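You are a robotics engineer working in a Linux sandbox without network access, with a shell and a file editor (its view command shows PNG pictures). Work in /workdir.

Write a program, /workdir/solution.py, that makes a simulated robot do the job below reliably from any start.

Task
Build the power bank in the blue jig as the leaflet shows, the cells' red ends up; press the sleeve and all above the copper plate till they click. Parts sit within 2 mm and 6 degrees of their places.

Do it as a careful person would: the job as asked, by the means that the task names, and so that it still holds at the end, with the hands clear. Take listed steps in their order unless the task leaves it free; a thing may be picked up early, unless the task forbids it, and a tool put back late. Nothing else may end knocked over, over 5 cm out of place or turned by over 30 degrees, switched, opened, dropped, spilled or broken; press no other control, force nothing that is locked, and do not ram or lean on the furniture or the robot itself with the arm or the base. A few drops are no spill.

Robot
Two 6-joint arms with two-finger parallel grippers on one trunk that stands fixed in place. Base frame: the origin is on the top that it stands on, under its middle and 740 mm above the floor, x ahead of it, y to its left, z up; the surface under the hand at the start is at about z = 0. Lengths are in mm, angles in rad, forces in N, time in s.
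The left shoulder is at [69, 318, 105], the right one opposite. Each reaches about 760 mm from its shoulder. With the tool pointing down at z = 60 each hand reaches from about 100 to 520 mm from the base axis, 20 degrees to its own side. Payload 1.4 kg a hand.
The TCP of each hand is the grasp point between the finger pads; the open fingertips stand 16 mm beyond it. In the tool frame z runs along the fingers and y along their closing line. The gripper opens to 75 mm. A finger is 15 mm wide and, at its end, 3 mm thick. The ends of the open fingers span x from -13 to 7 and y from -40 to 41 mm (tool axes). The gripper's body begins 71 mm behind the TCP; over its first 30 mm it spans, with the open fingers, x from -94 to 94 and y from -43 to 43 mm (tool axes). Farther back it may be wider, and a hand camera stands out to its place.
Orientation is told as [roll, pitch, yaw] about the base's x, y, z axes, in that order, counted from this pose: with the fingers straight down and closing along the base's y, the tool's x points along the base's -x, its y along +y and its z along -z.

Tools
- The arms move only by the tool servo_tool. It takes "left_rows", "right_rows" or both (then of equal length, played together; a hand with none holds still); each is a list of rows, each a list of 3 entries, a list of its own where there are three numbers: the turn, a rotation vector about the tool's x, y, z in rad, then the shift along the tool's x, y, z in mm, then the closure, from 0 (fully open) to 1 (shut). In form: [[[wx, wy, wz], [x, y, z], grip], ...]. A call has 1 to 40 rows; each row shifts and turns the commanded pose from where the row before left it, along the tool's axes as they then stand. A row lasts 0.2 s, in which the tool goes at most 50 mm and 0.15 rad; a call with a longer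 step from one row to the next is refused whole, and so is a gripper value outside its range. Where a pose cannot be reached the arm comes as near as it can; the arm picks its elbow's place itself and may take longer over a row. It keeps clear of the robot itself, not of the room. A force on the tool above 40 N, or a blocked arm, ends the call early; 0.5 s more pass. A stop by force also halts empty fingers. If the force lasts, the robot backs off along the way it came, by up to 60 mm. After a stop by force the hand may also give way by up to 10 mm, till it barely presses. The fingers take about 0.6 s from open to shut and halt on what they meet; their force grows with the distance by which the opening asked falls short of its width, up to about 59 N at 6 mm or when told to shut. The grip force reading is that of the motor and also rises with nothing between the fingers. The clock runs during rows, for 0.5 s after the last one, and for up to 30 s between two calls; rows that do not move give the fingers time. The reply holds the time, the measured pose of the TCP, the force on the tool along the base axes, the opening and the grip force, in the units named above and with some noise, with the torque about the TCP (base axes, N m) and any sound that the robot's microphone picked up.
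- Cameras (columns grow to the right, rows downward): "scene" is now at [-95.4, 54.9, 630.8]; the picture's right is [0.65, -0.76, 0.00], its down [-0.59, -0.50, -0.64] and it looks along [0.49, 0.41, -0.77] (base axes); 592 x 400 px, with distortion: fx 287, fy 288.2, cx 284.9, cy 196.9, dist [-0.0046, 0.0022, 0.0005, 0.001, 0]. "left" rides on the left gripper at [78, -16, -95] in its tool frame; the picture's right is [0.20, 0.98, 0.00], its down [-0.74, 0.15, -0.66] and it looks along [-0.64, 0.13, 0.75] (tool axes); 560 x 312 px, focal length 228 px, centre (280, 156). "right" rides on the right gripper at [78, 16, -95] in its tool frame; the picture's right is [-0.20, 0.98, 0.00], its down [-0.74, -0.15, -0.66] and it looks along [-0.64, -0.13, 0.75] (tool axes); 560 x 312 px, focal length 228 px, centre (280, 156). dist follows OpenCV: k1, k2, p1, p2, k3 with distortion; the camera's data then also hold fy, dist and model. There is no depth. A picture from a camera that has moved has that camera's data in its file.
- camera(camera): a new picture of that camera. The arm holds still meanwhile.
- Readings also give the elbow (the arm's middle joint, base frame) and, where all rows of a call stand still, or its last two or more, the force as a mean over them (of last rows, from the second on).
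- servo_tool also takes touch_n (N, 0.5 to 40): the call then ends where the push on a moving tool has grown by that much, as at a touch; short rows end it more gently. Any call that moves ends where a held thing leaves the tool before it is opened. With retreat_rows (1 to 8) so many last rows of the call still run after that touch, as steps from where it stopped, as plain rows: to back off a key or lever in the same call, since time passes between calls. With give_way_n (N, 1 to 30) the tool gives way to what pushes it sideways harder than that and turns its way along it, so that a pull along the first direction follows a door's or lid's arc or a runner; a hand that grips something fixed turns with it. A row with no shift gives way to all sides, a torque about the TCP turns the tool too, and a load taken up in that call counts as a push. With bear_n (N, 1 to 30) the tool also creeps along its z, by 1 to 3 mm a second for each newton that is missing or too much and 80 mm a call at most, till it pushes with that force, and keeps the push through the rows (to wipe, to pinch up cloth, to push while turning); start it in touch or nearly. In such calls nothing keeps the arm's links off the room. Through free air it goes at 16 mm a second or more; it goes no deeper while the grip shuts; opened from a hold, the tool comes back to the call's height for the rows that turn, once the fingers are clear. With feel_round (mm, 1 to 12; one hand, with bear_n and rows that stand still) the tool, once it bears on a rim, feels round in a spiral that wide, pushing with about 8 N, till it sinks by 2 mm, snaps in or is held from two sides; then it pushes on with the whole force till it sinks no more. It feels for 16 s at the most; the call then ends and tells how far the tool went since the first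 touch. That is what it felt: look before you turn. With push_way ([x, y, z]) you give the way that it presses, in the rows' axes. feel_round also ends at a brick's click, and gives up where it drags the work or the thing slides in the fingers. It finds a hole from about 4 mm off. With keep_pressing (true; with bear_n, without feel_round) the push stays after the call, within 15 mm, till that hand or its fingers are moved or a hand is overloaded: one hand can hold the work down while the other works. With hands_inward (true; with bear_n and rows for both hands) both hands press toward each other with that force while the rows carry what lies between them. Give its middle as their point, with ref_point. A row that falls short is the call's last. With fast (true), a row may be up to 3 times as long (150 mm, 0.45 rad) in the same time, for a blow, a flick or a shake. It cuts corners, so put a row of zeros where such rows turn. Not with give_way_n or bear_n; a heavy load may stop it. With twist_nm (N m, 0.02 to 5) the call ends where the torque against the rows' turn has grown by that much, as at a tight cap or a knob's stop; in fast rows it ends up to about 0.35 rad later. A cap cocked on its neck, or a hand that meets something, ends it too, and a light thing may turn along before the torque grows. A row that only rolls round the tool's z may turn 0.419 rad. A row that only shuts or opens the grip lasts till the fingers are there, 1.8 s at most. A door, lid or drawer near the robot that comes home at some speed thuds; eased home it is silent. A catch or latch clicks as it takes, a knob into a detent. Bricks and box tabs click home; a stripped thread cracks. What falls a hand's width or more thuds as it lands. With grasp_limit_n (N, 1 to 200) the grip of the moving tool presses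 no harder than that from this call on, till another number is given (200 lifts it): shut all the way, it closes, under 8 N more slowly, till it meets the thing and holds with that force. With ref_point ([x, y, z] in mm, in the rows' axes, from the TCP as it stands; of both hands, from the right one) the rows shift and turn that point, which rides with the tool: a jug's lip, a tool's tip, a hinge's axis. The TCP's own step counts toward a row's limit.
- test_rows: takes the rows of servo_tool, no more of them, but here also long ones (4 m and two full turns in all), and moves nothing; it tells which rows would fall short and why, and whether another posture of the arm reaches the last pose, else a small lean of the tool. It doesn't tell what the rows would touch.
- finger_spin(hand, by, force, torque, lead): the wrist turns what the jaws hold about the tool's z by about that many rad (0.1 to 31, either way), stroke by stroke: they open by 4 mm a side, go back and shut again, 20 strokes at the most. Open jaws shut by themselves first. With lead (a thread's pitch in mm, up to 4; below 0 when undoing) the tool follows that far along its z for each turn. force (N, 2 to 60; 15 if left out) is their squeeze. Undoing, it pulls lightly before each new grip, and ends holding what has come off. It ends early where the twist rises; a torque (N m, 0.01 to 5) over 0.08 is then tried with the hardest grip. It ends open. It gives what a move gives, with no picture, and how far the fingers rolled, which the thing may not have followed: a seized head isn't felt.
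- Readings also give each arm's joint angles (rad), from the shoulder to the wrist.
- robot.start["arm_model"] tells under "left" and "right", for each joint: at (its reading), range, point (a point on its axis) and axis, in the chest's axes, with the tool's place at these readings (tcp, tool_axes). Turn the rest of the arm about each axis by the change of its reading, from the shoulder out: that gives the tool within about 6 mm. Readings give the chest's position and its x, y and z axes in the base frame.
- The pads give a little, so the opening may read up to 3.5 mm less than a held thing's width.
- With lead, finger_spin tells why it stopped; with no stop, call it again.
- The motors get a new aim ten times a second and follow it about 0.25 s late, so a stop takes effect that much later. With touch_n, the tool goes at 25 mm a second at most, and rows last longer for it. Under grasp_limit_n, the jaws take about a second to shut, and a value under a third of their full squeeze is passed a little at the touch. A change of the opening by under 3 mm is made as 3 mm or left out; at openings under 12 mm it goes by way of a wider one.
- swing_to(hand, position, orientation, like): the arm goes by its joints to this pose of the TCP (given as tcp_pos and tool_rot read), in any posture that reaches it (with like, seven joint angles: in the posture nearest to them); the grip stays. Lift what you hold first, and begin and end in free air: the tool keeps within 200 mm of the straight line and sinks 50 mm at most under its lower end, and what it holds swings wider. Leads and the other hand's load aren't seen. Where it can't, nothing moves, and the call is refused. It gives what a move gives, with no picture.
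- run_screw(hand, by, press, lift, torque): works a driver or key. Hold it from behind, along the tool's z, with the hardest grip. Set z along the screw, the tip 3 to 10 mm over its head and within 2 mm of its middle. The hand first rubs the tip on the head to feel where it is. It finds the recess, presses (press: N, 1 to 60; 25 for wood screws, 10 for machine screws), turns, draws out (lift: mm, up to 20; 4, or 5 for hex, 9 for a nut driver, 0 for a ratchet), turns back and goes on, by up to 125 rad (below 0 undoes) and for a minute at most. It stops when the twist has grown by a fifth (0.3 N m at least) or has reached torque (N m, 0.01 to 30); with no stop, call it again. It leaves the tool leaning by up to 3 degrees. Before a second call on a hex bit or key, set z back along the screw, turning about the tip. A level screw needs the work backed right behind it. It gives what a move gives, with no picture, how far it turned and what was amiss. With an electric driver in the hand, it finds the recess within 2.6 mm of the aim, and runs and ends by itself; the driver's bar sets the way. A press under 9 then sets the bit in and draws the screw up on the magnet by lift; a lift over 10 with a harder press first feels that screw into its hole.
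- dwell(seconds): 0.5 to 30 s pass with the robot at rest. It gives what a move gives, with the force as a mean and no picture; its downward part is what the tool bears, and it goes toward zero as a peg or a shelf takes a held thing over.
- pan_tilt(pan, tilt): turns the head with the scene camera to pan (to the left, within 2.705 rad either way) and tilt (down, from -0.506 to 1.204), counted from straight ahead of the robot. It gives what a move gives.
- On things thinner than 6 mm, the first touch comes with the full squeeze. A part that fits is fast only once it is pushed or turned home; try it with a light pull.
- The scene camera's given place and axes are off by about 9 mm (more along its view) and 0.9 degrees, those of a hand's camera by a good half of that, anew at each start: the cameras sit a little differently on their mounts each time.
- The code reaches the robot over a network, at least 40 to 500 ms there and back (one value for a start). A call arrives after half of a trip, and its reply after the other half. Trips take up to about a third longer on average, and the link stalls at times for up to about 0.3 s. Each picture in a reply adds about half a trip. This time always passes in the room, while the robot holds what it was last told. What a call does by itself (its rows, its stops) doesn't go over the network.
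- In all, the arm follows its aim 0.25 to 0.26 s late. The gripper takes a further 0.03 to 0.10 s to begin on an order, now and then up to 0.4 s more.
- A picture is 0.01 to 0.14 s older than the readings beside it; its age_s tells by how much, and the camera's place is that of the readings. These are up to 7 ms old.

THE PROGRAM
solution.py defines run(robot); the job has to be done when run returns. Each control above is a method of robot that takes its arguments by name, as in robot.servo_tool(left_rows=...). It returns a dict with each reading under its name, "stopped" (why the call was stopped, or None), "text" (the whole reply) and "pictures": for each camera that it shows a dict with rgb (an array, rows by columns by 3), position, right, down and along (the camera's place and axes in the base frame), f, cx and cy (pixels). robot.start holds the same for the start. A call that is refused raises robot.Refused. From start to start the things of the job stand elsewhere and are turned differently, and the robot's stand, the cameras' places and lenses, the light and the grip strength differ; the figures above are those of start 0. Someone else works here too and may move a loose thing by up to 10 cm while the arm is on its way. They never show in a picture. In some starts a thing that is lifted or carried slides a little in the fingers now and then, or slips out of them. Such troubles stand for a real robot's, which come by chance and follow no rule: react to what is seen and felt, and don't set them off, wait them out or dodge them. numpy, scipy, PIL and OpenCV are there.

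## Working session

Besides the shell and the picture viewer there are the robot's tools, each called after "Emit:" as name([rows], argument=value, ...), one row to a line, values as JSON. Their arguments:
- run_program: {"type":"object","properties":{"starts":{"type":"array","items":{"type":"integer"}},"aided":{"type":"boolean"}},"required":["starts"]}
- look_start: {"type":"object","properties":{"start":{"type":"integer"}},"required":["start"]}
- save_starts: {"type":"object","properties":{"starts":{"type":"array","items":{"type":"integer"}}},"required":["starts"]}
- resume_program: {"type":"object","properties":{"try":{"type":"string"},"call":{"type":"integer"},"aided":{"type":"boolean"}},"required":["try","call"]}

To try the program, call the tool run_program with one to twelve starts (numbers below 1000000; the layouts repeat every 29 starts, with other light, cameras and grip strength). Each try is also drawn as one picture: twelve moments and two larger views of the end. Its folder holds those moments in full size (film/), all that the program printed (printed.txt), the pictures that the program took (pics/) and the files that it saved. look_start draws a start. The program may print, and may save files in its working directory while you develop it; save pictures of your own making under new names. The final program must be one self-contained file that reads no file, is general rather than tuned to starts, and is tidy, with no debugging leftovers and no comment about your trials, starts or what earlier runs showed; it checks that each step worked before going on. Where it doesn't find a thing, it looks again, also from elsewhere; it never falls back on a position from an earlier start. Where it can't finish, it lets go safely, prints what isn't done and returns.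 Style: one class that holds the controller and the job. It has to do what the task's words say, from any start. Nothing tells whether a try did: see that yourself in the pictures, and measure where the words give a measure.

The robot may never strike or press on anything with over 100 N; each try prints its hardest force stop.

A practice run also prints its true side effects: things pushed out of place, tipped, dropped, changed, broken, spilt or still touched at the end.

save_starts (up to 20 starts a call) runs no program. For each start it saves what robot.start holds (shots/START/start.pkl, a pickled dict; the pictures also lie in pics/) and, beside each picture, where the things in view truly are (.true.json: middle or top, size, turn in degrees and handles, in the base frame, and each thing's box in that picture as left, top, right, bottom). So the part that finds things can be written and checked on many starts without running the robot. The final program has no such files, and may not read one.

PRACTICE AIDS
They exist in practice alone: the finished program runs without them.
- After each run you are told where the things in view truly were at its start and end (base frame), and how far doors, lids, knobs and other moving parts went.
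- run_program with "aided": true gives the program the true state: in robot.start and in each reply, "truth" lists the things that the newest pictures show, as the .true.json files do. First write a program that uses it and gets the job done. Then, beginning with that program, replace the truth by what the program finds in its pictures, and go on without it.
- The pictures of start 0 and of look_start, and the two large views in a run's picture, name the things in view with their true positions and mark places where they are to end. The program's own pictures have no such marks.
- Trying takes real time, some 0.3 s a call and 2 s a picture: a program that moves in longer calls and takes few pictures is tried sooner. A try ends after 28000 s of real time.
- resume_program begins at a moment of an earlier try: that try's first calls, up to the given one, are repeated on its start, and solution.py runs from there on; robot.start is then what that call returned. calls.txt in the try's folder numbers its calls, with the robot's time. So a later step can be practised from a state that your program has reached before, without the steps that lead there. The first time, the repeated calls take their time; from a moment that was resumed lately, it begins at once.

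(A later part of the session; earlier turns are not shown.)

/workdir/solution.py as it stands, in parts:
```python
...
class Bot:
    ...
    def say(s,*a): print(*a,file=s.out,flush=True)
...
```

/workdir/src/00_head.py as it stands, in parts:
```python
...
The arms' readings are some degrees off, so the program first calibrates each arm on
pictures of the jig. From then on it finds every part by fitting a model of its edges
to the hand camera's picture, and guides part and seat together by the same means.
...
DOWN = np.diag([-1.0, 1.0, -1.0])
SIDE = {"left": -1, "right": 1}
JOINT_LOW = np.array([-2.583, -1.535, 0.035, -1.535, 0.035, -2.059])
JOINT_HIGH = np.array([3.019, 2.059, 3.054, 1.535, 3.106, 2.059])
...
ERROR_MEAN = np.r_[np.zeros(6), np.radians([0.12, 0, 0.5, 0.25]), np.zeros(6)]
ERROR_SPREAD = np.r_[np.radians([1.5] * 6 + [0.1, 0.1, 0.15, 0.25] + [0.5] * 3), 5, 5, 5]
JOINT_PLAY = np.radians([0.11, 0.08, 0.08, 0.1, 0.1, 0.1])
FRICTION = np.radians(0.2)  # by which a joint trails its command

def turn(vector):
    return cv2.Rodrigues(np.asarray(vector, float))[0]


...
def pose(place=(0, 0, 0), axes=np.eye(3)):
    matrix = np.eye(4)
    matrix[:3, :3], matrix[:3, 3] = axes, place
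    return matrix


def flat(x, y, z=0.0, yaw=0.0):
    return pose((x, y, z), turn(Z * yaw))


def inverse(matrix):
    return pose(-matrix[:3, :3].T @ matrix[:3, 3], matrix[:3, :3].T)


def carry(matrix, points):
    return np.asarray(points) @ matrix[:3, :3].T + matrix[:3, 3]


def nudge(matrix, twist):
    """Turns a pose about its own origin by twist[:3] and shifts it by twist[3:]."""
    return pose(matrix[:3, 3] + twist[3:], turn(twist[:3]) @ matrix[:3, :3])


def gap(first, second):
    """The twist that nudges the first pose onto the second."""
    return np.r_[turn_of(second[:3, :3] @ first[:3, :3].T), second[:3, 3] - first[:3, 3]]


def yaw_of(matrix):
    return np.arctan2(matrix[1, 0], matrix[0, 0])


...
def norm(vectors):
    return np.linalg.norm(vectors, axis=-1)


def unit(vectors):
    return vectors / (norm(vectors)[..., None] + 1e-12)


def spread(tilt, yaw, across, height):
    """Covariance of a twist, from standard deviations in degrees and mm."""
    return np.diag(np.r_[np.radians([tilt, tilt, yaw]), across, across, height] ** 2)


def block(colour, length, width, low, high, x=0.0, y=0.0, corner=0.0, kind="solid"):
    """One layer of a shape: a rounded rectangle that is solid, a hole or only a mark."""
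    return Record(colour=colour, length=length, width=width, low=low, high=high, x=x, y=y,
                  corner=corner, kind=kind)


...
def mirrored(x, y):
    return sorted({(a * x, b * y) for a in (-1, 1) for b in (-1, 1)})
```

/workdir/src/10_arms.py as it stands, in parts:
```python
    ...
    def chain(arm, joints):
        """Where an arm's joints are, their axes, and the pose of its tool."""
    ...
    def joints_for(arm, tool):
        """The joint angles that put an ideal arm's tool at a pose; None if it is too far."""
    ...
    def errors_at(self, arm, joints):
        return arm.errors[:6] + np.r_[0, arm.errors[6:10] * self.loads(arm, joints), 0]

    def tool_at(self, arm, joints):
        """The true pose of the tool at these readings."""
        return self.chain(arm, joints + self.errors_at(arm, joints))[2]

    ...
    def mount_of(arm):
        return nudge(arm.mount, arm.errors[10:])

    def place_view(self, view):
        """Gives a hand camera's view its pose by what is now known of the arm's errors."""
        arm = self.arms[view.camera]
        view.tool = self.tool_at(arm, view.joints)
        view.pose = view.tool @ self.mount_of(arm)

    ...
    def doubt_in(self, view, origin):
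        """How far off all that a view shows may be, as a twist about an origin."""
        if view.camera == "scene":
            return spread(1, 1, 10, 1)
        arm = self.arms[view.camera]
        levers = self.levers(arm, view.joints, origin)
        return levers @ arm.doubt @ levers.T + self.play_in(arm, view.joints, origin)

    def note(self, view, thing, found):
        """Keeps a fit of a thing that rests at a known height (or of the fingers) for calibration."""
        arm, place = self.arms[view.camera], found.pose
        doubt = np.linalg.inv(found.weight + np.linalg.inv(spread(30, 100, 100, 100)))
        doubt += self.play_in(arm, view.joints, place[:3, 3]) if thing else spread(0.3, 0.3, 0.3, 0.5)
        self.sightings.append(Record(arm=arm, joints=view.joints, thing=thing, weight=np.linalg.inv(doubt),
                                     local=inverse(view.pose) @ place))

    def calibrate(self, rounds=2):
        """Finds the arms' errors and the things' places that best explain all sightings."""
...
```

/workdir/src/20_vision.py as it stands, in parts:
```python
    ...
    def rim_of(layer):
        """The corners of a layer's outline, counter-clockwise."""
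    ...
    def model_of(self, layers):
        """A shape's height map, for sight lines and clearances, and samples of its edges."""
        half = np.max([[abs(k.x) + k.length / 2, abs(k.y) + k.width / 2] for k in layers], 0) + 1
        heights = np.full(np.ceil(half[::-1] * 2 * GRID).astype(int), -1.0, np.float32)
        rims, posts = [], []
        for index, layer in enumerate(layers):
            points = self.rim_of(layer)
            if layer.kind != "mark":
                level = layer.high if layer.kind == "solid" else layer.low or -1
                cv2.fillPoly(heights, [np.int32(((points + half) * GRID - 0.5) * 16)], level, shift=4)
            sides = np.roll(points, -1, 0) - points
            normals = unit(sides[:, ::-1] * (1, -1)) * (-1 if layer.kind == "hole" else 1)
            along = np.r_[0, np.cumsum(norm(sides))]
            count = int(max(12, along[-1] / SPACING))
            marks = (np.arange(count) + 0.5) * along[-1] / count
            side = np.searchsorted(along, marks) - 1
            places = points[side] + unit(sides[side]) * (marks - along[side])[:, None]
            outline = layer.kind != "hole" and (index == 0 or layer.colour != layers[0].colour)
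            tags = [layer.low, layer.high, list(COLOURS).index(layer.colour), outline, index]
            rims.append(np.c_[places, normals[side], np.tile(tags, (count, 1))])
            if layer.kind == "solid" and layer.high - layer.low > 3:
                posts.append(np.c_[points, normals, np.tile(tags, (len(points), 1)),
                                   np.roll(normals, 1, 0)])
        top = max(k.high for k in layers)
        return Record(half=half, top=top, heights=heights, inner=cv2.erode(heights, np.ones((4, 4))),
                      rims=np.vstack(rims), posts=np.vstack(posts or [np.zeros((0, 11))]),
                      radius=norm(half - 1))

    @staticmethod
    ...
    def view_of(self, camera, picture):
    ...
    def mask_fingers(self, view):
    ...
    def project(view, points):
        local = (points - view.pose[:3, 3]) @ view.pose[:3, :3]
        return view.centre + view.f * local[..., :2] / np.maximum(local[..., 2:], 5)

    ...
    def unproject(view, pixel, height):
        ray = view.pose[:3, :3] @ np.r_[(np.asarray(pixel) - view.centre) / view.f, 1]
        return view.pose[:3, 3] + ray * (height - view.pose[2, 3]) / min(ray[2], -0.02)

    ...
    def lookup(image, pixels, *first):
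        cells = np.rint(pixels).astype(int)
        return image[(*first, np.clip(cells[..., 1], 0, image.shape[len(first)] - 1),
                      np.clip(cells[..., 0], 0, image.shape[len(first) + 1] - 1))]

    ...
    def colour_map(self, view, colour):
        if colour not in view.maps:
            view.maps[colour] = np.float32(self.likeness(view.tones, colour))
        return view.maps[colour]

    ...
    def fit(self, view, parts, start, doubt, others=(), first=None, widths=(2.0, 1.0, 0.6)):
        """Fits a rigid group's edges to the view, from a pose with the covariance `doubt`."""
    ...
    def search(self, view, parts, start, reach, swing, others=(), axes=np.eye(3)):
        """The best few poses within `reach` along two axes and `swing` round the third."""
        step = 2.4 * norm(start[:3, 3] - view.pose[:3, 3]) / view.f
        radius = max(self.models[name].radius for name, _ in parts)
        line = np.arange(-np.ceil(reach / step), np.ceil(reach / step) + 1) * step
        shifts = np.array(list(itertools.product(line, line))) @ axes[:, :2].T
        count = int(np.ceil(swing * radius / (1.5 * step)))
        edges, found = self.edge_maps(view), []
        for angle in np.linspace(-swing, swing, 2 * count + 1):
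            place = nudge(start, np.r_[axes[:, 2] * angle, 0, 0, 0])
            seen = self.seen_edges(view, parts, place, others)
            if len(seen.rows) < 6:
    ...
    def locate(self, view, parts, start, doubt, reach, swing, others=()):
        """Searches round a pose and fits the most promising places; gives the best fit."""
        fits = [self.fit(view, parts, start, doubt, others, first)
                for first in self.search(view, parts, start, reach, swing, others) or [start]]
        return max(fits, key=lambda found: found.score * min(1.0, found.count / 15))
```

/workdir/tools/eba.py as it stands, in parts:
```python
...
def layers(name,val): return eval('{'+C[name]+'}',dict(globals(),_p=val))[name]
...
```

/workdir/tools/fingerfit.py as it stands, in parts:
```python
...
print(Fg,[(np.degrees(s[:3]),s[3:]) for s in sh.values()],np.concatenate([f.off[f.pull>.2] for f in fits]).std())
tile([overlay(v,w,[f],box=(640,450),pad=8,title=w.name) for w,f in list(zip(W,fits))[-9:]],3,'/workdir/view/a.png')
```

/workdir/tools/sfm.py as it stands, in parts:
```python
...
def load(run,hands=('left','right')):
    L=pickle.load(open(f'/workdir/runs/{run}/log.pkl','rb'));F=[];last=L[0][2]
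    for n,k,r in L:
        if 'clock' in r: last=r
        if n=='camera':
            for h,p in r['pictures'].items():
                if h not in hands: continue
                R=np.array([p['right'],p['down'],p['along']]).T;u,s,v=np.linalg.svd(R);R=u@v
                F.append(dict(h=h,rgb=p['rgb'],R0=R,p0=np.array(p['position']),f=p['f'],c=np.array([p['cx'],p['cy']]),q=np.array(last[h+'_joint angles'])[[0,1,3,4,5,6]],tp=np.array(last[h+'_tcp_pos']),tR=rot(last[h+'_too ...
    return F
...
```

```bash
cd /workdir; cat > src/08_class.py <<'E'
class PowerBank:
    """The controller of both arms and the job that they do."""

    def __init__(self, robot):
        self.robot = robot
        self.chance = np.random.default_rng(0)
        self.models = {name: self.model_of(layers) for name, layers in SHAPES.items()}
        self.arms = {name: Record(name=name, base=np.array([60.0, -300 * side, 0]), errors=ERROR_MEAN.copy(),
                                  doubt=np.diag(ERROR_SPREAD ** 2), sag=np.zeros(6), slack=np.zeros(6),
                                  grip=0.0, held=None, free=None, studied=False)
                     for name, side in SIDE.items()}
        self.casts, self.sightings, self.things, self.walls = {}, [], [], []
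        self.count, self.jig = 0, None
        self.read(robot.start)
        for name, arm in self.arms.items():
            arm.goal, arm.trust = arm.joints, 1.0
            arm.mount = inverse(arm.told) @ self.view_of(name, robot.start["pictures"][name]).told

E
cat > src/30_motion.py <<'E'
    # ------------------------------------------------------------------ room

    @staticmethod
    def boxes_of(layers):
        """A shape as boxes: pose, half sizes, corner radius. A wide hollow leaves four walls."""
        hollow = [k for k in layers if k.kind == "hole" and k.length > 60 and k.low > 0]
        solids = [k for k in layers if k.kind == "solid"]
        for hole in hollow:
            body = solids.pop(0)
            end, side = (body.length - hole.length) / 2, (body.width - hole.width) / 2
            solids += [block("", end, body.width, 0, body.high, x) for x, _ in mirrored((body.length - end) / 2, 0)]
            solids += [block("", body.length, side, 0, body.high, 0, y) for _, y in mirrored(0, (body.width - side) / 2)]
        return [(pose((k.x, k.y, (k.low + k.high) / 2)), np.array([k.length, k.width, k.high - k.low]) / 2, k.corner)
                for k in solids]

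    @staticmethod
    def rod(start, end, radius):
        along = unit(end - start)
        across = unit(np.cross(along, (0.1, 0.9, 0.4)))
        place = pose((start + end) / 2, np.c_[across, np.cross(along, across), along])
        return place, np.array([radius, radius, norm(end - start) / 2 + radius]), radius

    def body_of(self, arm):
        """Boxes round an arm as it stands."""
        points, _, tool = self.chain(arm, arm.joints + self.errors_at(arm, arm.joints))
        return [self.rod(points[k], points[k + 1], 48) for k in (1, 2, 3)] + [
            (tool @ pose((-20, 0, -135)), np.array([75, 75, 75]), 20),
            (tool @ pose((75, 0, -100)), np.array([25, 35, 25]), 0),
            (tool @ pose((-25, 0, -25)), np.array([35, 55, 42]), 0)]

    def obstacles(self, arm, skip=()):
        """All that an arm has to keep off, but for the table, as arrays for `distances`."""
        boxes = [(pose((0, 0, 350)), (35, 35, 350), 35), (pose((0, 0, 8)), (55, 55, 14), 55)] + self.walls
        for other in self.arms.values():
            boxes += [(pose(other.base + Z * 80), (50, 50, 80), 30), (pose(other.base), (40, 105, 8), 0)]
            boxes += [] if other is arm else self.body_of(other)
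        for thing in self.things:
            if thing not in skip:
                boxes += [(thing.pose @ place, half, corner) for place, half, corner in self.models[thing.name].boxes]
        places, halves, corners = (np.array(column, float) for column in zip(*boxes))
        return Record(backs=np.linalg.inv(places), halves=halves, corners=corners)

    @staticmethod
    def distances(boxes, balls):
        """How near the balls (rows of centre and radius) come to each box that is in their range."""
        def measure(chosen, points):
            backs, corners = boxes.backs[chosen], boxes.corners[chosen, None]
            beyond = np.abs(points @ backs[:, :3, :3].transpose(0, 2, 1) + backs[:, None, :3, 3]) - boxes.halves[chosen, None]
            long, wide, high = beyond[..., 0] + corners, beyond[..., 1] + corners, beyond[..., 2]
            side = np.hypot(np.maximum(long, 0), np.maximum(wide, 0)) + np.minimum(np.maximum(long, wide), 0) - corners
            return np.hypot(np.maximum(side, 0), np.maximum(high, 0)) + np.minimum(np.maximum(side, high), 0)

        rough = measure(slice(None), balls[::12, :3]) - balls[::12, 3]
        near = rough.min(1) < 70
        return np.r_[(measure(near, balls[:, :3]) - balls[:, 3]).min(1, initial=99), 99]

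    @staticmethod
    def finger_points():
        """Points on one finger's skin, densest at the tip."""
        points = []
        for level in (16, 13, 9, 5, 0, -5, -11, -18, -26, -34, -42, -51, -60, -69):
            front, back, inner, outer = (np.interp(-level, -FINGER[:, 0], FINGER[:, k]) for k in range(1, 5))
            count = int((front - back) / (3.5 + (16 - level) / 7)) + 2
            points += [(x, y, level) for x in np.linspace(front, back, count) for y in (inner, outer)]
        return np.array(points)

    def balls_of(self, arm, joints, opening, load=None):
        """Balls that cover the forearm, the hand and its load, which is a name and a pose in the tool."""
        points, _, tool = self.chain(arm, joints + self.errors_at(arm, joints))
        finger = self.skin + Y * opening / 2
        local = [finger, finger * (1, -1, 1)] + ([carry(load[1], self.models[load[0]].skin)] if load else [])
        fine = carry(tool, np.vstack(local))
        links = np.linspace(points[2], points[3], 6)
        axis = unit(np.cross(np.cross(points[3] - points[2], points[4] - points[3]), points[4] - points[3]))
        return np.vstack([np.c_[links, np.full(6, 45)], np.c_[points[4] + np.outer((-1, 0, 1), axis) * 45, [38] * 3],
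                          np.c_[carry(tool, PALM[:, :3]), PALM[:, 3]], np.c_[fine, np.zeros(len(fine))]])

    def room(self, arm, joints, boxes, floor=0.0):
        """The clearance of an arm, with its fingers and load as they are, at other readings."""
        balls = self.balls_of(arm, joints, arm.opening, arm.held)
        return min(self.distances(boxes, balls).min(), (balls[:, 2] - balls[:, 3]).min() - floor)

    def slop(self, arm):
        """How far the fingertips may be from where the calibration puts them."""
        levers = self.levers(arm, arm.joints, self.tool_at(arm, arm.joints)[:3, 3])[3:, :10]
        return 2 * np.trace(levers @ arm.doubt[:10, :10] @ levers.T) ** 0.5

    def climb(self, arm, joints, height):
        """Readings that raise the hand till all of it is above a height, leaning it out where it must."""
        path, tool = [joints], self.tool_at(arm, joints)
        outward = unit((tool[:3, 3] - arm.base) * (1, 1, 0))
        lean = np.r_[np.cross(outward, Z) * 0.04, -1.5 * outward]
        while True:
            balls = self.balls_of(arm, path[-1], arm.opening, arm.held)
            missing = height - (balls[:, 2] - balls[:, 3]).min()
            if missing < 1:
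                return path
            tool = nudge(tool, np.r_[0, 0, 0, 0, 0, min(missing, 12)])
            leaned = (nudge(tool, lean * k) for k in range(8))
            tool = next((place for place in leaned if self.reach(arm, place, 0.01) is not None), None)
            if tool is None or len(path) > 25:
                return None
            path.append(self.reach(arm, tool, 0.01))

    def line(self, arm, start, end):
        """Readings evenly spaced from one posture to another, the first left out."""
        count = int(np.abs((end - start) * (1, 1, 0.8, 0.6, 0.5, 0.3)).max() / 0.035) + 1
        return list(np.linspace(start, end, count + 1)[1:])

    def route(self, arm, goal):
        """A free path to a posture: up, across above all loose things and down. None if there is none."""
        boxes, slop = self.obstacles(arm), min(self.slop(arm), 30)

        def free(path, margin, floor=-50.0):
            return all(self.room(arm, joints, boxes, floor) > margin for joints in path)

        for height in CRUISE + slop + np.array([12, 45, 80]):
            ends = [self.climb(arm, joints, height) for joints in (arm.joints, goal)]
            if None in ends or not all(free(end[1:], min(self.room(arm, end[0], boxes), 5) - 2) for end in ends):
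                continue
            start, end = ends[0][-1], ends[1][-1]
            margin = min(6 + slop, *(self.room(arm, joints, boxes, CRUISE) - 1 for joints in (start, end)))
            for attempt in range(25):
                via = (start + end) / 2 + attempt ** 0.5 * self.chance.normal(0, 0.07, 6) * (1, 1, 1, 1, 1, 2)
                via = np.clip(via, JOINT_LOW + 0.03, JOINT_HIGH - 0.03)
                across = self.line(arm, start, via) + self.line(arm, via, end)
                if free(across[::-1], margin, CRUISE):
                    return ends[0][1:] + [start] + across + [end] + ends[1][-2::-1]
        return None

    # ------------------------------------------------------------------ motion

    def read(self, reply):
        for name, arm in self.arms.items():
            axes = Rotation.from_euler("xyz", reply[f"{name}_tool_rot"]).as_matrix() @ DOWN
            arm.told = pose(reply[f"{name}_tcp_pos"], axes)
            arm.joints, arm.opening = self.joints_for(arm, arm.told), reply[f"{name}_opening"]

    def servo(self, arm, rows, **options):
        rows = [[[float(k) for k in row[:3]], [float(k) for k in row[3:]], float(arm.grip)] for row in rows]
        reply = self.robot.servo_tool(**{f"{arm.name}_rows": rows}, **options)
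        self.read(reply)
        if reply["stopped"] or "bear_n" in options:
            arm.goal, arm.slack, arm.trust = arm.joints, np.zeros(6), 1.0
        return reply

    def follow(self, arm, path, learn=True, **options):
        """Plays a path of readings, with commands that lead them by the joints' friction and sag.

        Returns whether it ran to its end."""
        rows, before = [], self.chain(arm, arm.goal + arm.slack + arm.sag)[2]
        lag = arm.trust * (arm.goal - arm.joints) * learn
        arm.sag, arm.trust = arm.sag + lag, 0.6
        for joints in path:
            arm.slack = np.clip(arm.slack + 2 * (joints - arm.goal), -FRICTION, FRICTION)
            arm.goal = joints
            twist = gap(before, self.chain(arm, joints + arm.slack + arm.sag)[2])
            count = int(max(norm(twist[:3]) / 0.14, norm(twist[3:]) / 45)) + 1
            for _ in range(count):
                rows.append((twist.reshape(2, 3) @ before[:3, :3]).ravel() / count)
                before = nudge(before, twist / count)
        return not any(self.servo(arm, rows[first:first + 40], **options)["stopped"] for first in range(0, len(rows), 40))

    def travel(self, arm, goal):
        """Takes the arm to a posture by a free path; False if there is none or it is stopped."""
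        path = self.route(arm, goal)
        return path is not None and self.follow(arm, path)

    def park(self, arm):
        if np.abs(arm.joints - PARK).max() > 0.05 and not self.travel(arm, PARK):
            self.follow(arm, self.line(arm, arm.joints, PARK))

E
cat > src/40_survey.py <<'E'
    # ------------------------------------------------------------------ survey

    def add(self, name, place, **facts):
        """Enters a thing. Its number comes first, so that records compare by it."""
        self.count += 1
        thing = Record(number=self.count, name=name, pose=place, built=False, **facts)
        self.things.append(thing)
        return thing

    def look(self, arm):
        view = self.view_of(arm.name, self.robot.camera(camera=arm.name)["pictures"][arm.name])
        view.joints, view.opening = self.joints_for(arm, view.told @ inverse(arm.mount)), arm.opening
        arm.joints = view.joints
        self.place_view(view)
        self.mask_fingers(view)
        return view

    def blobs(self, view, colour, least=6):
        """The pixels of each patch of a colour, the largest first."""
        mask = np.uint8(self.colour_map(view, colour) > 0.6) & view.free
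        count, labels, stats, _ = cv2.connectedComponentsWithStats(mask)
        large = sorted((k for k in range(1, count) if stats[k, 4] >= least), key=lambda k: -stats[k, 4])
        return [np.argwhere(labels == k)[:, ::-1] for k in large[:30]]

    def find_jig(self, views):
        fits = []
        for view in views:
            for blob in self.blobs(view, "blue", 250)[:6]:
                place = self.unproject(view, blob.mean(0), 10)
                if 100 < place[0] < 450:
                    fits.append(self.locate(view, [("jig", np.eye(4))], flat(*place[:2], 0, -np.pi / 2),
                                            spread(1, 10, 20, 8), 25, 0.2))
        best = max(fits, key=lambda found: found.score * found.share, default=None)
        if best is None or best.score < 0.25:
            return None
        return self.add("jig", flat(*best.pose[:2, 3], 0, yaw_of(best.pose)))

    def viewpoints(self, arm, target, distance):
        """Endless random postures, or None, from which the camera has a point in front of the fingers."""
        outward = unit((target - arm.base) * (1, 1, 0))
        mount = self.mount_of(arm)
        spot = carry(mount, unit(np.array([0, -0.28, 1])) * distance)
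        yaw, lean, roll = self.chance.uniform((-1.7, -0.3, -0.25), (1.7, 0.8, 0.25))
        axes = turn(np.cross(outward, Z) * lean) @ turn(outward * roll) @ turn(Z * (np.arctan2(*outward[1::-1]) + yaw)) @ DOWN
        return self.reach(arm, pose(target - axes @ spot, axes), 0.08)

    def study(self, arm):
        """Calibrates an arm on pictures of the jig and of its own fingers."""
        views, target = [], self.jig.pose[:3, 3]
        for distance in (330, 280, 240, 220, 200, 200):
            boxes, margin = self.obstacles(arm), min(self.slop(arm), 35) + 8
            postures = []
            for extra in np.repeat(np.arange(0, 200, 20), 60):
                joints = self.viewpoints(arm, target, distance + extra)
                if joints is not None and self.room(arm, joints, boxes, CRUISE - 10) > margin:
                    postures.append(joints)
                    if len(postures) == (25 if views else 1):
                        break
            postures.sort(key=lambda joints: -min([norm((joints - view.joints) * (2, 1, 1, 1, 2, 0.6)) for view in views] + [9]))
            if not any(self.travel(arm, joints) for joints in postures[:4]):
                continue
            views.append(self.look(arm))
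            self.sight(views[-1], self.jig)
            self.sight_fingers(views[-1])
            self.calibrate()
        arm.free, arm.studied = views[-1].free, True

    def sight(self, view, thing):
        doubt = self.doubt_in(view, thing.pose[:3, 3]) + spread(0.1, 2, 3, 0.2)
        reach = np.clip(2.5 * np.diag(doubt)[3:5].max() ** 0.5, 5, 70)
        rough = self.locate(view, [(thing.name, np.eye(4))], thing.pose, doubt, reach, min(2.5 * doubt[2, 2] ** 0.5, 0.25))
        found = self.fit(view, [(thing.name, np.eye(4))], thing.pose, doubt, first=rough.pose, widths=(3, 2, 1, 0.6))
        self.say("sight", view.camera, thing.name, found.score, found.share, reach, gap(thing.pose, found.pose) * [57, 57, 57, 1, 1, 1])
        if found.score > 0.3 and found.share > 0.4:
            self.note(view, thing, found)

    def sight_fingers(self, view):
        free, view.free = view.free, np.ones_like(view.free)
        parts, doubt = [("fingers", np.eye(4))], spread(0.8, 0.8, 6, 6)
        fits = [self.fit(view, parts, view.tool, doubt, first=first, widths=(3, 2, 1, 0.6))
                for first in self.search(view, parts, view.tool, 14, 0, axes=view.pose[:3, :3])]
        found, view.free = max(fits, key=lambda found: found.score), free
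        self.say("fingers", found.score, gap(view.tool, found.pose) * [57, 57, 57, 1, 1, 1])
        if found.score > 0.4:
            self.note(view, None, found)

    def coverage(self, view, points):
        """How well a view shows each point of the table, from 0 to 1."""
        rays = points - view.pose[:3, 3]
        pixels = self.project(view, points)
        shown = ((pixels > 12) & (pixels < np.array(view.free.shape[::-1]) - 12)).all(1)
        shown &= (self.lookup(view.free, pixels) > 0) & (-rays[:, 2] > 0.5 * norm(rays)) & (rays @ view.pose[:3, 2] > 50)
        return shown * np.clip((380 - norm(rays)) / 120, 0, 1)

    def best_view(self, arm, interest):
        """The postures of an arm that show most of what is of interest, each with its worth."""
        boxes, offers = self.obstacles(arm), []
        for target in self.table[self.chance.choice(len(interest), 500, p=interest / interest.sum())]:
            joints = self.viewpoints(arm, target, self.chance.uniform(190, 290))
            if joints is not None:
                view = Record(pose=self.tool_at(arm, joints) @ self.mount_of(arm), f=arm.f, centre=arm.centre, free=arm.free)
                offers.append((self.coverage(view, self.table) @ interest, arm, joints))
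        offers.sort(key=lambda offer: -offer[0])
        free = (offer for offer in offers if self.room(arm, offer[2], boxes, CRUISE - 10) > 10)
        return list(itertools.islice(free, 3))

    def survey(self):
        for arm in self.arms.values():
            self.follow(arm, self.line(arm, arm.joints, PARK))
        views = [self.view_of("scene", self.robot.start["pictures"]["scene"])]
        for pan in (0.55, -0.45):
            self.robot.pan_tilt(pan=pan, tilt=0.95)
            views.append(self.view_of("scene", self.robot.camera(camera="scene")["pictures"]["scene"]))
        self.jig = self.find_jig(views)
        x, y = self.jig.pose[:2, 3]
        self.say("jig", x, y)
        self.walls = [(pose((0, y + 550 + 500, 0)), (2000, 500, 2000), 0),
                      (pose((x + 235, 0, 0), turn(Y * 0.54)) @ pose((500, 0, 0)), (500, 2000, 400), 0)]
        self.table = np.array([(a, b, 10) for a in np.arange(0, x + 290, 15) for b in np.arange(y - 350, y + 500, 15)], float)
        interest = np.exp(-norm(self.table - (x + 40, y + 40, 10)) / 400)
        near = sorted(self.arms.values(), key=lambda arm: norm(arm.base - self.jig.pose[:3, 3]))
        for arm in near[::-1]:
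            self.study(arm)
            view = self.look(arm)
            arm.f, arm.centre, arm.free = view.f, view.centre, view.free
            if arm is near[1]:
                self.park(arm)
        busy = near[0]
        for _ in range(14):
            offers = [(worth * (1 if arm is busy else 0.6), arm, joints) for other in near for worth, arm, joints in self.best_view(other, interest)]
            for worth, arm, joints in sorted(offers, key=lambda offer: -offer[0]):
                if arm is not busy:
                    self.park(busy)
                    busy = arm
                if self.travel(arm, joints):
                    break
            view = self.look(arm)
            self.say("sweep", arm.name, worth, interest.sum())
            interest *= 1 - 0.9 * self.coverage(view, self.table)
        self.park(busy)

E
cat > src/90_run.py <<'E'

def run(robot):
    PowerBank(robot).build()
E
cat > src/60_job.py <<'E'
    def build(self):
        self.survey()

E
cat > dev/mixin.py <<'E'


# ---- dev only
import pickle, time, os, traceback
np.set_printoptions(precision=2, suppress=True, linewidth=200)
class Tap:
    def __init__(s, robot): s.r = robot; s.start = robot.start; s.Refused = robot.Refused; s.log = [('start', {}, robot.start)]; s.n = globals().get('CALL0', 0); s.pic = 0; s.out = open('log.txt', 'w')
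    def __getattr__(s, name):
        def f(**kw):
            r = getattr(s.r, name)(**kw); s.n += 1; s.log.append((name, kw, r))
            if name == 'camera': s.pic += 1; print('   #%d PIC %d %s' % (s.n, s.pic, kw['camera']), file=s.out, flush=True)
            if name == 'servo_tool':
                h = 'left' if 'left_rows' in kw else 'right'; o = {k: v for k, v in kw.items() if 'rows' not in k}
                odd = {k: v for k, v in r.items() if not k.startswith(('left_', 'right_', 'chest', 'head', 'text', 'clock', 'pictures', 'stopped', 'truth'))}
                if r['stopped'] or odd or o: print('   #%d %s n=%d %s pos %s F %s op %s %s %s' % (s.n, h[0], len(kw[h + '_rows']), o, r[h + '_tcp_pos'], r[h + '_force'], r[h + '_opening'], r['stopped'] or '', odd or ''), file=s.out, flush=True)
            return r
        return f
def _say(self, *a): print(*[round(float(x), 2) if isinstance(x, (float, np.floating)) else x for x in a], file=self.robot.out, flush=True)
PowerBank.say = _say
def _mark(self, tag):
    d = {k: v for k, v in self.__dict__.items() if k not in ('robot', 'models')}
    pickle.dump(d, open('state_%d.pkl' % self.robot.n, 'wb')); self.say('== MARK', self.robot.n, tag, 'cpu %.0f' % time.process_time(), 'wall %.0f' % (time.time() - T0))
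PowerBank.mark = _mark
def run(robot):
    global T0
    T0 = time.time(); tap = Tap(robot); job = PowerBank(tap)
    try:
        if globals().get('STATE'):
            job.__dict__.update(pickle.load(open(STATE, 'rb')))
        job.build()
    except Exception:
        print(traceback.format_exc()[-1200:]); traceback.print_exc(file=tap.out)
    job.mark('end'); pickle.dump(tap.log, open('log.pkl', 'wb'))
E
cat > tools/build.py <<'E'
"""build.py [final] [resume=RUN:CALL] [extra.py]"""
import sys,glob
s=''.join(open(f).read() for f in sorted(glob.glob('/workdir/src/[0-9]*.py')))
a=sys.argv[1:]
if 'final' in a:
    import re
    s=re.sub(r'(?m)^ *self\.(say|mark)\(.*\n','',s)
else:
    s+=open('/workdir/dev/mixin.py').read()
    for o in a:
        if o.startswith('resume='):
            r,c=o[7:].split(':');s+=f"\nSTATE={glob.glob('/workdir/runs/'+r+'*')[0]+'/state_'+c+'.pkl'!r};CALL0={c}\n"
        if o.endswith('.py'): s+='\n'+open(o).read()
open('/workdir/solution.py','w').write(s);compile(s,'s','exec');print(len(s.splitlines()),'lines')
E
python - <<'E'
s=open('/workdir/src/20_vision.py').read()
s=s.replace("""                      radius=norm(half - 1))
""","""                      radius=norm(half - 1), boxes=self.boxes_of(layers), skin=self.skin_of(layers[0], top))

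    def skin_of(self, layer, top):
        \"\"\"Points on the hull of a shape, for its clearance while it is carried.\"\"\"
        corners = self.rim_of(layer)
        sides = zip(corners, np.roll(corners, -1, 0))
        rim = np.vstack([np.linspace(a, b, int(norm(b - a) / 8) + 1, endpoint=False) for a, b in sides])
        rim = rim[::2] if layer.length < 30 else rim
        return np.vstack([np.c_[rim, np.full(len(rim), z)] for z in np.linspace(layer.low, top, int(top / 25) + 2)])
""")
s=s.replace('radius = max(self.models[name].radius for name, _ in parts)','radius = max(self.models[name].radius if name in self.models else 50 for name, _ in parts)')
open('/workdir/src/20_vision.py','w').write(s)
s=open('/workdir/src/08_class.py').read()
s=s.replace("        self.arms = {","        self.skin = self.finger_points()\n        self.arms = {")
open('/workdir/src/08_class.py','w').write(s)
s=open('/workdir/src/00_head.py').read()
s=s.replace("FRICTION =","PARK = np.array([0, -0.45, 1.05, 1.3, 1.57, 0])\nCRUISE = 80  # above every loose thing\nFRICTION =")
open('/workdir/src/00_head.py','w').write(s)
E
cat > dev/vis.py <<'E'
import sys,pickle,numpy as np,cv2,glob,os,time
exec(''.join(open(f).read() for f in sorted(glob.glob('/workdir/src/[0-9]*.py'))))
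np.set_printoptions(precision=2,suppress=True,linewidth=170)
I4=np.eye(4)
VERB=[0]
def _say(self,*a):
    if VERB[0]: print(*[round(float(x),2) if isinstance(x,(float,np.floating)) else x for x in a])
PowerBank.say=_say;PowerBank.mark=lambda s,t:None
def rundir(run): return glob.glob(f'/workdir/runs/{run}*')[0]
def getlog(run): return pickle.load(open(rundir(run)+'/log.pkl','rb'))
def V(run=None,state=None):
    st=getlog(run)[0][2] if run else pickle.load(open('/workdir/shots/11/start.pkl','rb'))
    v=PowerBank(Record(start=st))
    if state:
        fs=sorted(glob.glob(rundir(run)+'/state_*.pkl'),key=lambda f:int(f.split('_')[-1][:-4]))
        v.__dict__.update(pickle.load(open(fs[-1] if state=='last' else rundir(run)+f'/state_{state}.pkl','rb')))
    return v
def loadviews(v,run,scene=False,only=None):
    L=getlog(run);last=L[0][2];out=[];k=0
    for n,kw,r in L:
        if 'clock' in r: last=r
        if n=='camera':
            k+=1
            if only and k not in only: continue
            for h,p in r['pictures'].items():
                if h=='scene' and not scene: continue
                w=v.view_of(h,p);w.name=f'{run[:3]}/{k}';w.k=k;w.truth=r.get('truth')
                if h!='scene':
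                    arm=v.arms[h];w.joints=v.joints_for(arm,w.told@inverse(arm.mount));w.opening=last[h+'_opening'];v.place_view(w)
                out.append(w)
    return out
def overlay(v,view,fits,sc=3,pad=25,box=None,gam=.75,title='',dots=True,full=False):
    px=np.vstack(([] if full else [f.seen.pixels for f in fits if f.count]) or [np.array([[0,0],[599,399]])])
    lo=np.maximum(px.min(0)-pad,0).astype(int);hi=np.minimum(px.max(0)+pad,view.free.shape[::-1]).astype(int)
    if box: sc=min(box[0]/(hi[0]-lo[0]),box[1]/(hi[1]-lo[1]))
    im=(255*np.clip(view.image[lo[1]:hi[1],lo[0]:hi[0]]/235,0,1)**gam).astype(np.uint8)[...,::-1]
    im=cv2.resize(im,None,fx=sc,fy=sc,interpolation=cv2.INTER_CUBIC)
    for f in fits:
        if not f.count or not dots: continue
        for p,w in zip(f.seen.pixels,f.pull):
            cv2.circle(im,tuple(np.rint(((p-lo+.5)*sc-.5)*16).astype(int)),14 if sc>1.6 else 6,(0,255,0) if w>.25 else (255,0,255),-1,cv2.LINE_AA,4)
    if view.camera!='scene': im=im[::-1,::-1].copy()
    cv2.putText(im,title,(3,12),0,.42,(0,255,255))
    return im
def tile(ims,cols,out='/workdir/view/a.png'):
    w=max(i.shape[1] for i in ims);h=max(i.shape[0] for i in ims)
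    M=np.zeros((h*((len(ims)+cols-1)//cols),w*cols,3),np.uint8)
    for k,i in enumerate(ims): M[k//cols*h:k//cols*h+i.shape[0],k%cols*w:k%cols*w+i.shape[1]]=i
    cv2.imwrite(out,M)
E
cat > /tmp/t.py <<'E'
exec(open('/workdir/dev/vis.py').read())
v=V();a=v.arms['left']
for q in (PARK,[0,-.6,1.0,1.45,1.57,0],[0,-.5,.7,1.45,1.57,0],[0,-.3,1.5,1.45,1.57,0],[0,-.2,1.2,1.45,1.57,0]):
    p,w,t=v.chain(a,np.array(q));print(q,p[2],p[4],t[:3,3],t[:3,2])
print(len(v.skin),[(n,len(m.skin)) for n,m in v.models.items()])
E
python /tmp/t.py
```

```text
[ 0.   -0.45  1.05  1.3   1.57  0.  ] [-34.83 300.   342.72] [124.01 300.   554.88] [267.2  299.87 459.46] [ 0.95 -0.   -0.32]
[0, -0.6, 1.0, 1.45, 1.57, 0] [-69.07 300.   322.89] [ 42.21 300.   551.52] [189.99 299.87 463.38] [ 0.96 -0.   -0.28]
[0, -0.5, 0.7, 1.45, 1.57, 0] [-46.57 300.   336.68] [ 17.07 300.   582.86] [179.42 299.87 525.84] [ 1.   -0.   -0.08]
[0, -0.3, 1.5, 1.45, 1.57, 0] [  1.98 300.   357.21] [243.52 300.   436.67] [283.25 299.87 269.25] [ 0.47 -0.   -0.88]
[0, -0.2, 1.2, 1.45, 1.57, 0] [ 27.55 300.   363.74] [248.49 300.   489.6 ] [320.69 299.87 333.41] [ 0.64 -0.   -0.77]
184 [('jig', 180), ('bottom cap', 132), ('spring plate', 100), ('cell frame', 200), ('cell', 96), ('sleeve', 264), ('copper plate', 100), ('board', 92), ('top cap', 198), ('port cover', 36), ('indicator', 48), ('torch', 48), ('button', 40), ('rack', 184), ('tray', 236)]
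```

```bash
cd /workdir; python tools/build.py
```

```text
979 lines
```

Emit:
run_program(starts=[40], aided=true)

```text
start 40: the program ran to its end; ended at 234 s after 71 calls; force stops 0; side effects: none; picture: runs/010_start40/film.png
truly, at the start (base frame, mm): bottom cap middle [281.0, 6.0, 5.0], turned -91.0 degrees; spring plate middle [231.0, -173.0, 18.0], turned -92.0 degrees; cell frame middle [308.0, 293.0, 38.0], turned -89.0 degrees; round cell middle [472.0, 250.0, 33.0], turned 80.0 degrees; round cell middle [318.0, 94.0, 33.0], turned 111.0 degrees; round cell middle [95.0, 8.0, 33.0], turned -47.0 degrees; round cell middle [124.0, 70.0, 33.0], turned 70.0 degrees; round cell middle [209.0, 365.0, 33.0], turned -18.0 degrees; round cell middle [115.0, -40.0, 33.0], turned -118.0 degrees; round cell middle [298.0, 150.0, 33.0], turned -54.0 degrees; round cell middle [66.0, 61.0, 33.0], turned -138.0 degrees; copper contact plate middle [308.0, -176.0, 21.0], turned -92.0 degrees; outer sleeve middle [405.0, 154.0, 33.0], turned -86.0 degrees; charging board middle [386.0, -180.0, 21.0], turned -92.0 degrees; charge indicator middle [141.0, -121.0, 6.0], turned 106.0 degrees; torch module middle [229.0, -82.0, 6.0], turned 10.0 degrees
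truly, at the end (base frame, mm): bottom cap middle [281.0, 6.0, 5.0], turned -91.0 degrees; spring plate middle [231.0, -173.0, 18.0], turned -92.0 degrees; cell frame middle [308.0, 293.0, 38.0], turned -89.0 degrees; round cell middle [472.0, 250.0, 33.0], turned 80.0 degrees; round cell middle [318.0, 94.0, 33.0], turned 111.0 degrees; round cell middle [95.0, 8.0, 33.0], turned -47.0 degrees; round cell middle [124.0, 70.0, 33.0], turned 70.0 degrees; round cell middle [209.0, 365.0, 33.0], turned -18.0 degrees; round cell middle [115.0, -40.0, 33.0], turned -118.0 degrees; round cell middle [298.0, 150.0, 33.0], turned -54.0 degrees; round cell middle [66.0, 61.0, 33.0], turned -138.0 degrees; copper contact plate middle [308.0, -176.0, 21.0], turned -92.0 degrees; outer sleeve middle [405.0, 154.0, 33.0], turned -86.0 degrees; charging board middle [386.0, -180.0, 21.0], turned -92.0 degrees; charge indicator middle [141.0, -121.0, 6.0], turned 106.0 degrees; torch module middle [229.0, -82.0, 6.0], turned 10.0 degrees
```

```bash
cd /workdir; cat runs/010_start40/log.txt | cut -c1-220
```

```text
   #1 l n=26 {} pos [265.8, 301.8, 460.6] F [0.5, 2.6, 3.7] op 75.1  {"left joints allow a turn about the tool's z of": [2.269, -2.269]}
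   #2 r n=27 {} pos [269.7, -302.5, 459.0] F [1.0, 3.7, -5.8] op 75.1  {"right joints allow a turn about the tool's z of": [2.269, -2.269]}
   #4 PIC 1 scene
   #6 PIC 2 scene
jig 209.23 0.93
   #7 r n=30 {} pos [142.8, -84.4, 185.8] F [0.1, 0.1, 0.3] op 75.1  {"right joints allow a turn about the tool's z of": [0.698, -3.84]}
   #8 PIC 3 right
sight right jig 0.77 1.0 39.97 [ 0.52  2.58  0.02 -3.23  5.09 -7.19]
fingers 0.83 [ 0.37  0.08  0.31  7.4  -5.43 -7.7 ]
   #9 r n=36 {} pos [207.4, -8.8, 157.5] F [0.5, 1.9, 0.7] op 75.1  {"right joints allow a turn about the tool's z of": [3.665, -0.524]}
   #10 PIC 4 right
sight right jig 0.65 1.0 26.18 [ 0.05  0.58 -0.09  6.74 -3.51 -3.19]
fingers 0.8 [-0.26 -0.16  0.08 -0.14  0.37 -0.48]
   #11 r n=25 {} pos [175.4, -11.3, 116.3] F [3.5, 5.8, 2.8] op 75.1  {"right joints allow a turn about the tool's z of": [1.047, -3.142]}
   #12 PIC 5 right
sight right jig 0.74 0.91 22.68 [ 0.1  -0.11 -0.26 -0.03  0.55  1.36]
fingers 0.78 [ 0.16 -0.22  0.09  0.13  0.04 -0.02]
   #13 r n=20 {} pos [194.7, -96.5, 120.8] F [2.1, 2.3, 2.8] op 75.1  {"right joints allow a turn about the tool's z of": [3.142, -1.222]}
   #14 PIC 6 right
sight right jig 0.71 1.0 22.05 [-0.07  0.45  0.06 -0.17 -1.58 -0.14]
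fingers 0.78 [0.05 0.07 0.32 0.06 0.12 0.02]
   #15 r n=24 {} pos [226.1, -25.4, 114.4] F [0.7, 2.1, 1.5] op 75.1  {"right joints allow a turn about the tool's z of": [3.316, -0.873]}
   #16 PIC 7 right
sight right jig 0.71 1.0 21.74 [ 0.18  0.09 -0.12 -0.81 -0.19 -0.44]
fingers 0.82 [ 0.07  0.23  0.12 -0.07  0.11  0.11]
   #17 r n=15 {} pos [161.9, -27.7, 129.4] F [0.8, 1.1, 0.9] op 75.1  {"right joints allow a turn about the tool's z of": [2.094, -2.094]}
   #18 PIC 8 right
sight right jig 0.77 1.0 21.57 [ 0.16 -0.15  0.12  0.97 -0.58  0.89]
fingers 0.74 [ 0.14  0.04  0.05 -0.03  0.08  0.05]
   #19 PIC 9 right
   #20 r n=40 {} pos [270.0, -297.9, 458.3] F [0.9, -0.8, -4.5] op 75.1  {"right joints allow a turn about the tool's z of": [2.269, -2.269]}
   #21 r n=1 {} pos [267.4, -298.3, 461.6] F [0.2, -1.3, -0.2] op 75.1  {"right joints allow a turn about the tool's z of": [2.269, -2.269]}
   #22 l n=40 {} pos [133.6, 95.4, 196.8] F [0.2, 1.5, -2.8] op 75.1  {"left joints allow a turn about the tool's z of": [3.316, -1.222]}
   #23 l n=9 {} pos [87.8, 99.5, 140.9] F [1.0, 0.4, 1.6] op 75.1  {"left joints allow a turn about the tool's z of": [3.491, -1.047]}
   #24 PIC 10 left
sight left jig 0.69 1.0 38.36 [-0.08 -0.09  2.22  8.05  8.68  0.82]
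fingers 0.82 [-0.56  0.17 -0.03  5.8   0.04  2.11]
   #25 l n=26 {} pos [272.0, 59.8, 144.6] F [-0.6, 1.1, -2.2] op 75.1  {"left joints allow a turn about the tool's z of": [0.175, -4.014]}
   #26 PIC 11 left
sight left jig 0.59 1.0 13.99 [ 1.27  0.13 -0.01 -2.65  1.9  -3.58]
fingers 0.72 [ 0.2   0.05  0.05 -0.04  0.01 -0.01]
   #27 l n=29 {} pos [191.7, 42.1, 113.3] F [-1.5, 0.2, 1.2] op 75.1  {"left joints allow a turn about the tool's z of": [3.491, -0.698]}
   #28 PIC 12 left
sight left jig 0.81 1.0 9.52 [ 0.07 -0.01 -0.1  -2.51 -0.92 -0.57]
fingers 0.81 [-0.14 -0.06 -0.09 -0.05  0.   -0.04]
   #29 l n=37 {} pos [198.8, 50.3, 114.4] F [0.6, -2.1, 2.5] op 75.1  {"left joints allow a turn about the tool's z of": [0.524, -3.665]}
   #30 PIC 13 left
sight left jig 0.69 1.0 8.64 [-0.24 -0.04 -0.07  0.64 -1.15  0.1 ]
fingers 0.86 [ 0.07  0.04  0.04 -0.09  0.02  0.06]
   #31 l n=22 {} pos [209.7, 12.9, 105.4] F [-2.6, 6.8, -2.6] op 75.1  {"left joints allow a turn about the tool's z of": [1.571, -2.618]}
   #32 PIC 14 left
sight left jig 0.63 0.96 8.71 [-0.06  0.13  0.19  0.63  1.75 -0.06]
fingers 0.87 [ 0.06  0.2  -0.11 -0.01 -0.05  0.08]
   #33 l n=17 {} pos [200.3, 6.8, 121.9] F [0.1, -0.5, -0.1] op 75.1  {"left joints allow a turn about the tool's z of": [3.316, -1.047]}
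   #34 PIC 15 left
sight left jig 0.8 0.99 8.62 [ 0.02  0.06  0.13 -0.58  0.92  0.16]
fingers 0.85 [-0.17 -0.02 -0.14  0.02  0.    0.04]
   #35 PIC 16 left
   #36 l n=8 {} pos [237.2, -48.2, 120.6] F [1.7, -2.4, 0.0] op 75.1  {"left joints allow a turn about the tool's z of": [3.665, -0.524]}
   #37 PIC 17 left
sweep left 232.96 1032.12
   #38 l n=18 {} pos [285.6, 150.1, 125.4] F [1.6, -1.1, 2.5] op 75.1  {"left joints allow a turn about the tool's z of": [3.84, -0.524]}
   #39 PIC 18 left
sweep left 171.38 821.46
   #40 l n=33 {} pos [98.5, -135.9, 109.1] F [0.9, -9.3, 3.8] op 75.1  {"left joints allow a turn about the tool's z of": [3.84, -0.349]}
   #41 PIC 19 left
sweep left 117.46 667.83
   #42 l n=40 {} pos [342.8, 235.0, 116.2] F [2.3, -0.6, 2.2] op 75.1  {"left joints allow a turn about the tool's z of": [2.793, -1.396]}
   #43 l n=17 {} pos [292.8, 361.5, 98.7] F [2.5, -0.7, 2.7] op 75.1  {"left joints allow a turn about the tool's z of": [2.443, -1.745]}
   #44 PIC 20 left
sweep left 103.63 562.91
   #45 l n=31 {} pos [330.8, 34.0, 119.8] F [2.0, -0.6, 1.1] op 75.1  {"left joints allow a turn about the tool's z of": [3.491, -0.524]}
   #46 PIC 21 left
sweep left 87.21 470.28
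   #47 l n=19 {} pos [85.2, 158.1, 118.4] F [2.7, -3.3, 2.8] op 75.1  {"left joints allow a turn about the tool's z of": [3.491, -1.047]}
   #48 PIC 22 left
sweep left 82.41 391.16
   #49 l n=40 {} pos [337.7, -132.6, 131.1] F [-6.5, 14.1, -6.3] op 75.1  {"left joints allow a turn about the tool's z of": [1.571, -2.443]}
   #50 l n=3 {} pos [340.7, -139.4, 123.5] F [-5.5, 14.3, -6.3] op 75.1  {"left joints allow a turn about the tool's z of": [1.571, -2.618]}
   #51 PIC 23 left
sweep left 56.0 317.07
   #52 l n=40 {} pos [275.7, 350.8, 160.3] F [2.6, 0.1, 1.8] op 75.1  {"left joints allow a turn about the tool's z of": [2.269, -2.094]}
   #53 l n=14 {} pos [158.4, 357.5, 101.4] F [0.4, 0.7, -0.1] op 75.1  {"left joints allow a turn about the tool's z of": [0.349, -0.698]}
   #54 PIC 24 left
sweep left 52.36 266.67
   #55 l n=40 {} pos [328.0, 19.8, 221.2] F [0.2, 1.3, 0.2] op 75.1  {"left joints allow a turn about the tool's z of": [3.84, -0.349]}
   #56 l n=25 {} pos [37.7, -106.9, 104.4] F [0.6, -4.4, 3.3] op 75.1  {"left joints allow a turn about the tool's z of": [0.524, -0.698]}
   #57 PIC 25 left
sweep left 48.52 218.33
   #58 l n=40 {} pos [415.3, 188.5, 119.1] F [5.6, -1.9, 3.8] op 75.1  {"left joints allow a turn about the tool's z of": [2.618, -1.571]}
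   #59 l n=2 {} pos [414.3, 202.8, 116.7] F [3.1, -1.0, 1.8] op 75.1  {"left joints allow a turn about the tool's z of": [2.618, -1.571]}
   #60 PIC 26 left
sweep left 31.42 174.07
   #61 l n=31 {} pos [268.5, 300.1, 461.0] F [0.2, 1.6, -0.9] op 75.1  {"left joints allow a turn about the tool's z of": [2.269, -2.269]}
   #62 r n=26 {} pos [301.3, -278.1, 124.0] F [4.8, 2.4, 2.4] op 75.1  {"right joints allow a turn about the tool's z of": [0.349, -4.014]}
   #63 PIC 27 right
sweep right 22.88 145.97
   #64 r n=26 {} pos [421.7, -49.9, 113.3] F [2.2, 0.1, 1.0] op 75.1  {"right joints allow a turn about the tool's z of": [1.047, -2.967]}
   #65 PIC 28 right
sweep right 21.84 111.44
   #66 r n=35 {} pos [96.6, 116.9, 113.9] F [-0.1, 9.8, 3.1] op 75.1  {"right joints allow a turn about the tool's z of": [2.967, -1.047]}
   #67 PIC 29 right
sweep right 12.97 91.78
   #68 r n=40 {} pos [237.3, -307.1, 146.1] F [-0.5, 2.0, -2.0] op 75.1  {"right joints allow a turn about the tool's z of": [4.014, -0.524]}
   #69 r n=5 {} pos [212.5, -336.7, 139.6] F [1.1, 0.7, 1.1] op 75.1  {"right joints allow a turn about the tool's z of": [4.189, -0.524]}
   #70 PIC 30 right
sweep right 9.85 80.27
   #71 r n=30 {} pos [268.3, -299.6, 461.4] F [-0.2, -1.9, -2.2] op 75.1  {"right joints allow a turn about the tool's z of": [2.269, -2.269]}
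== MARK 71 end cpu 9 wall 203
```

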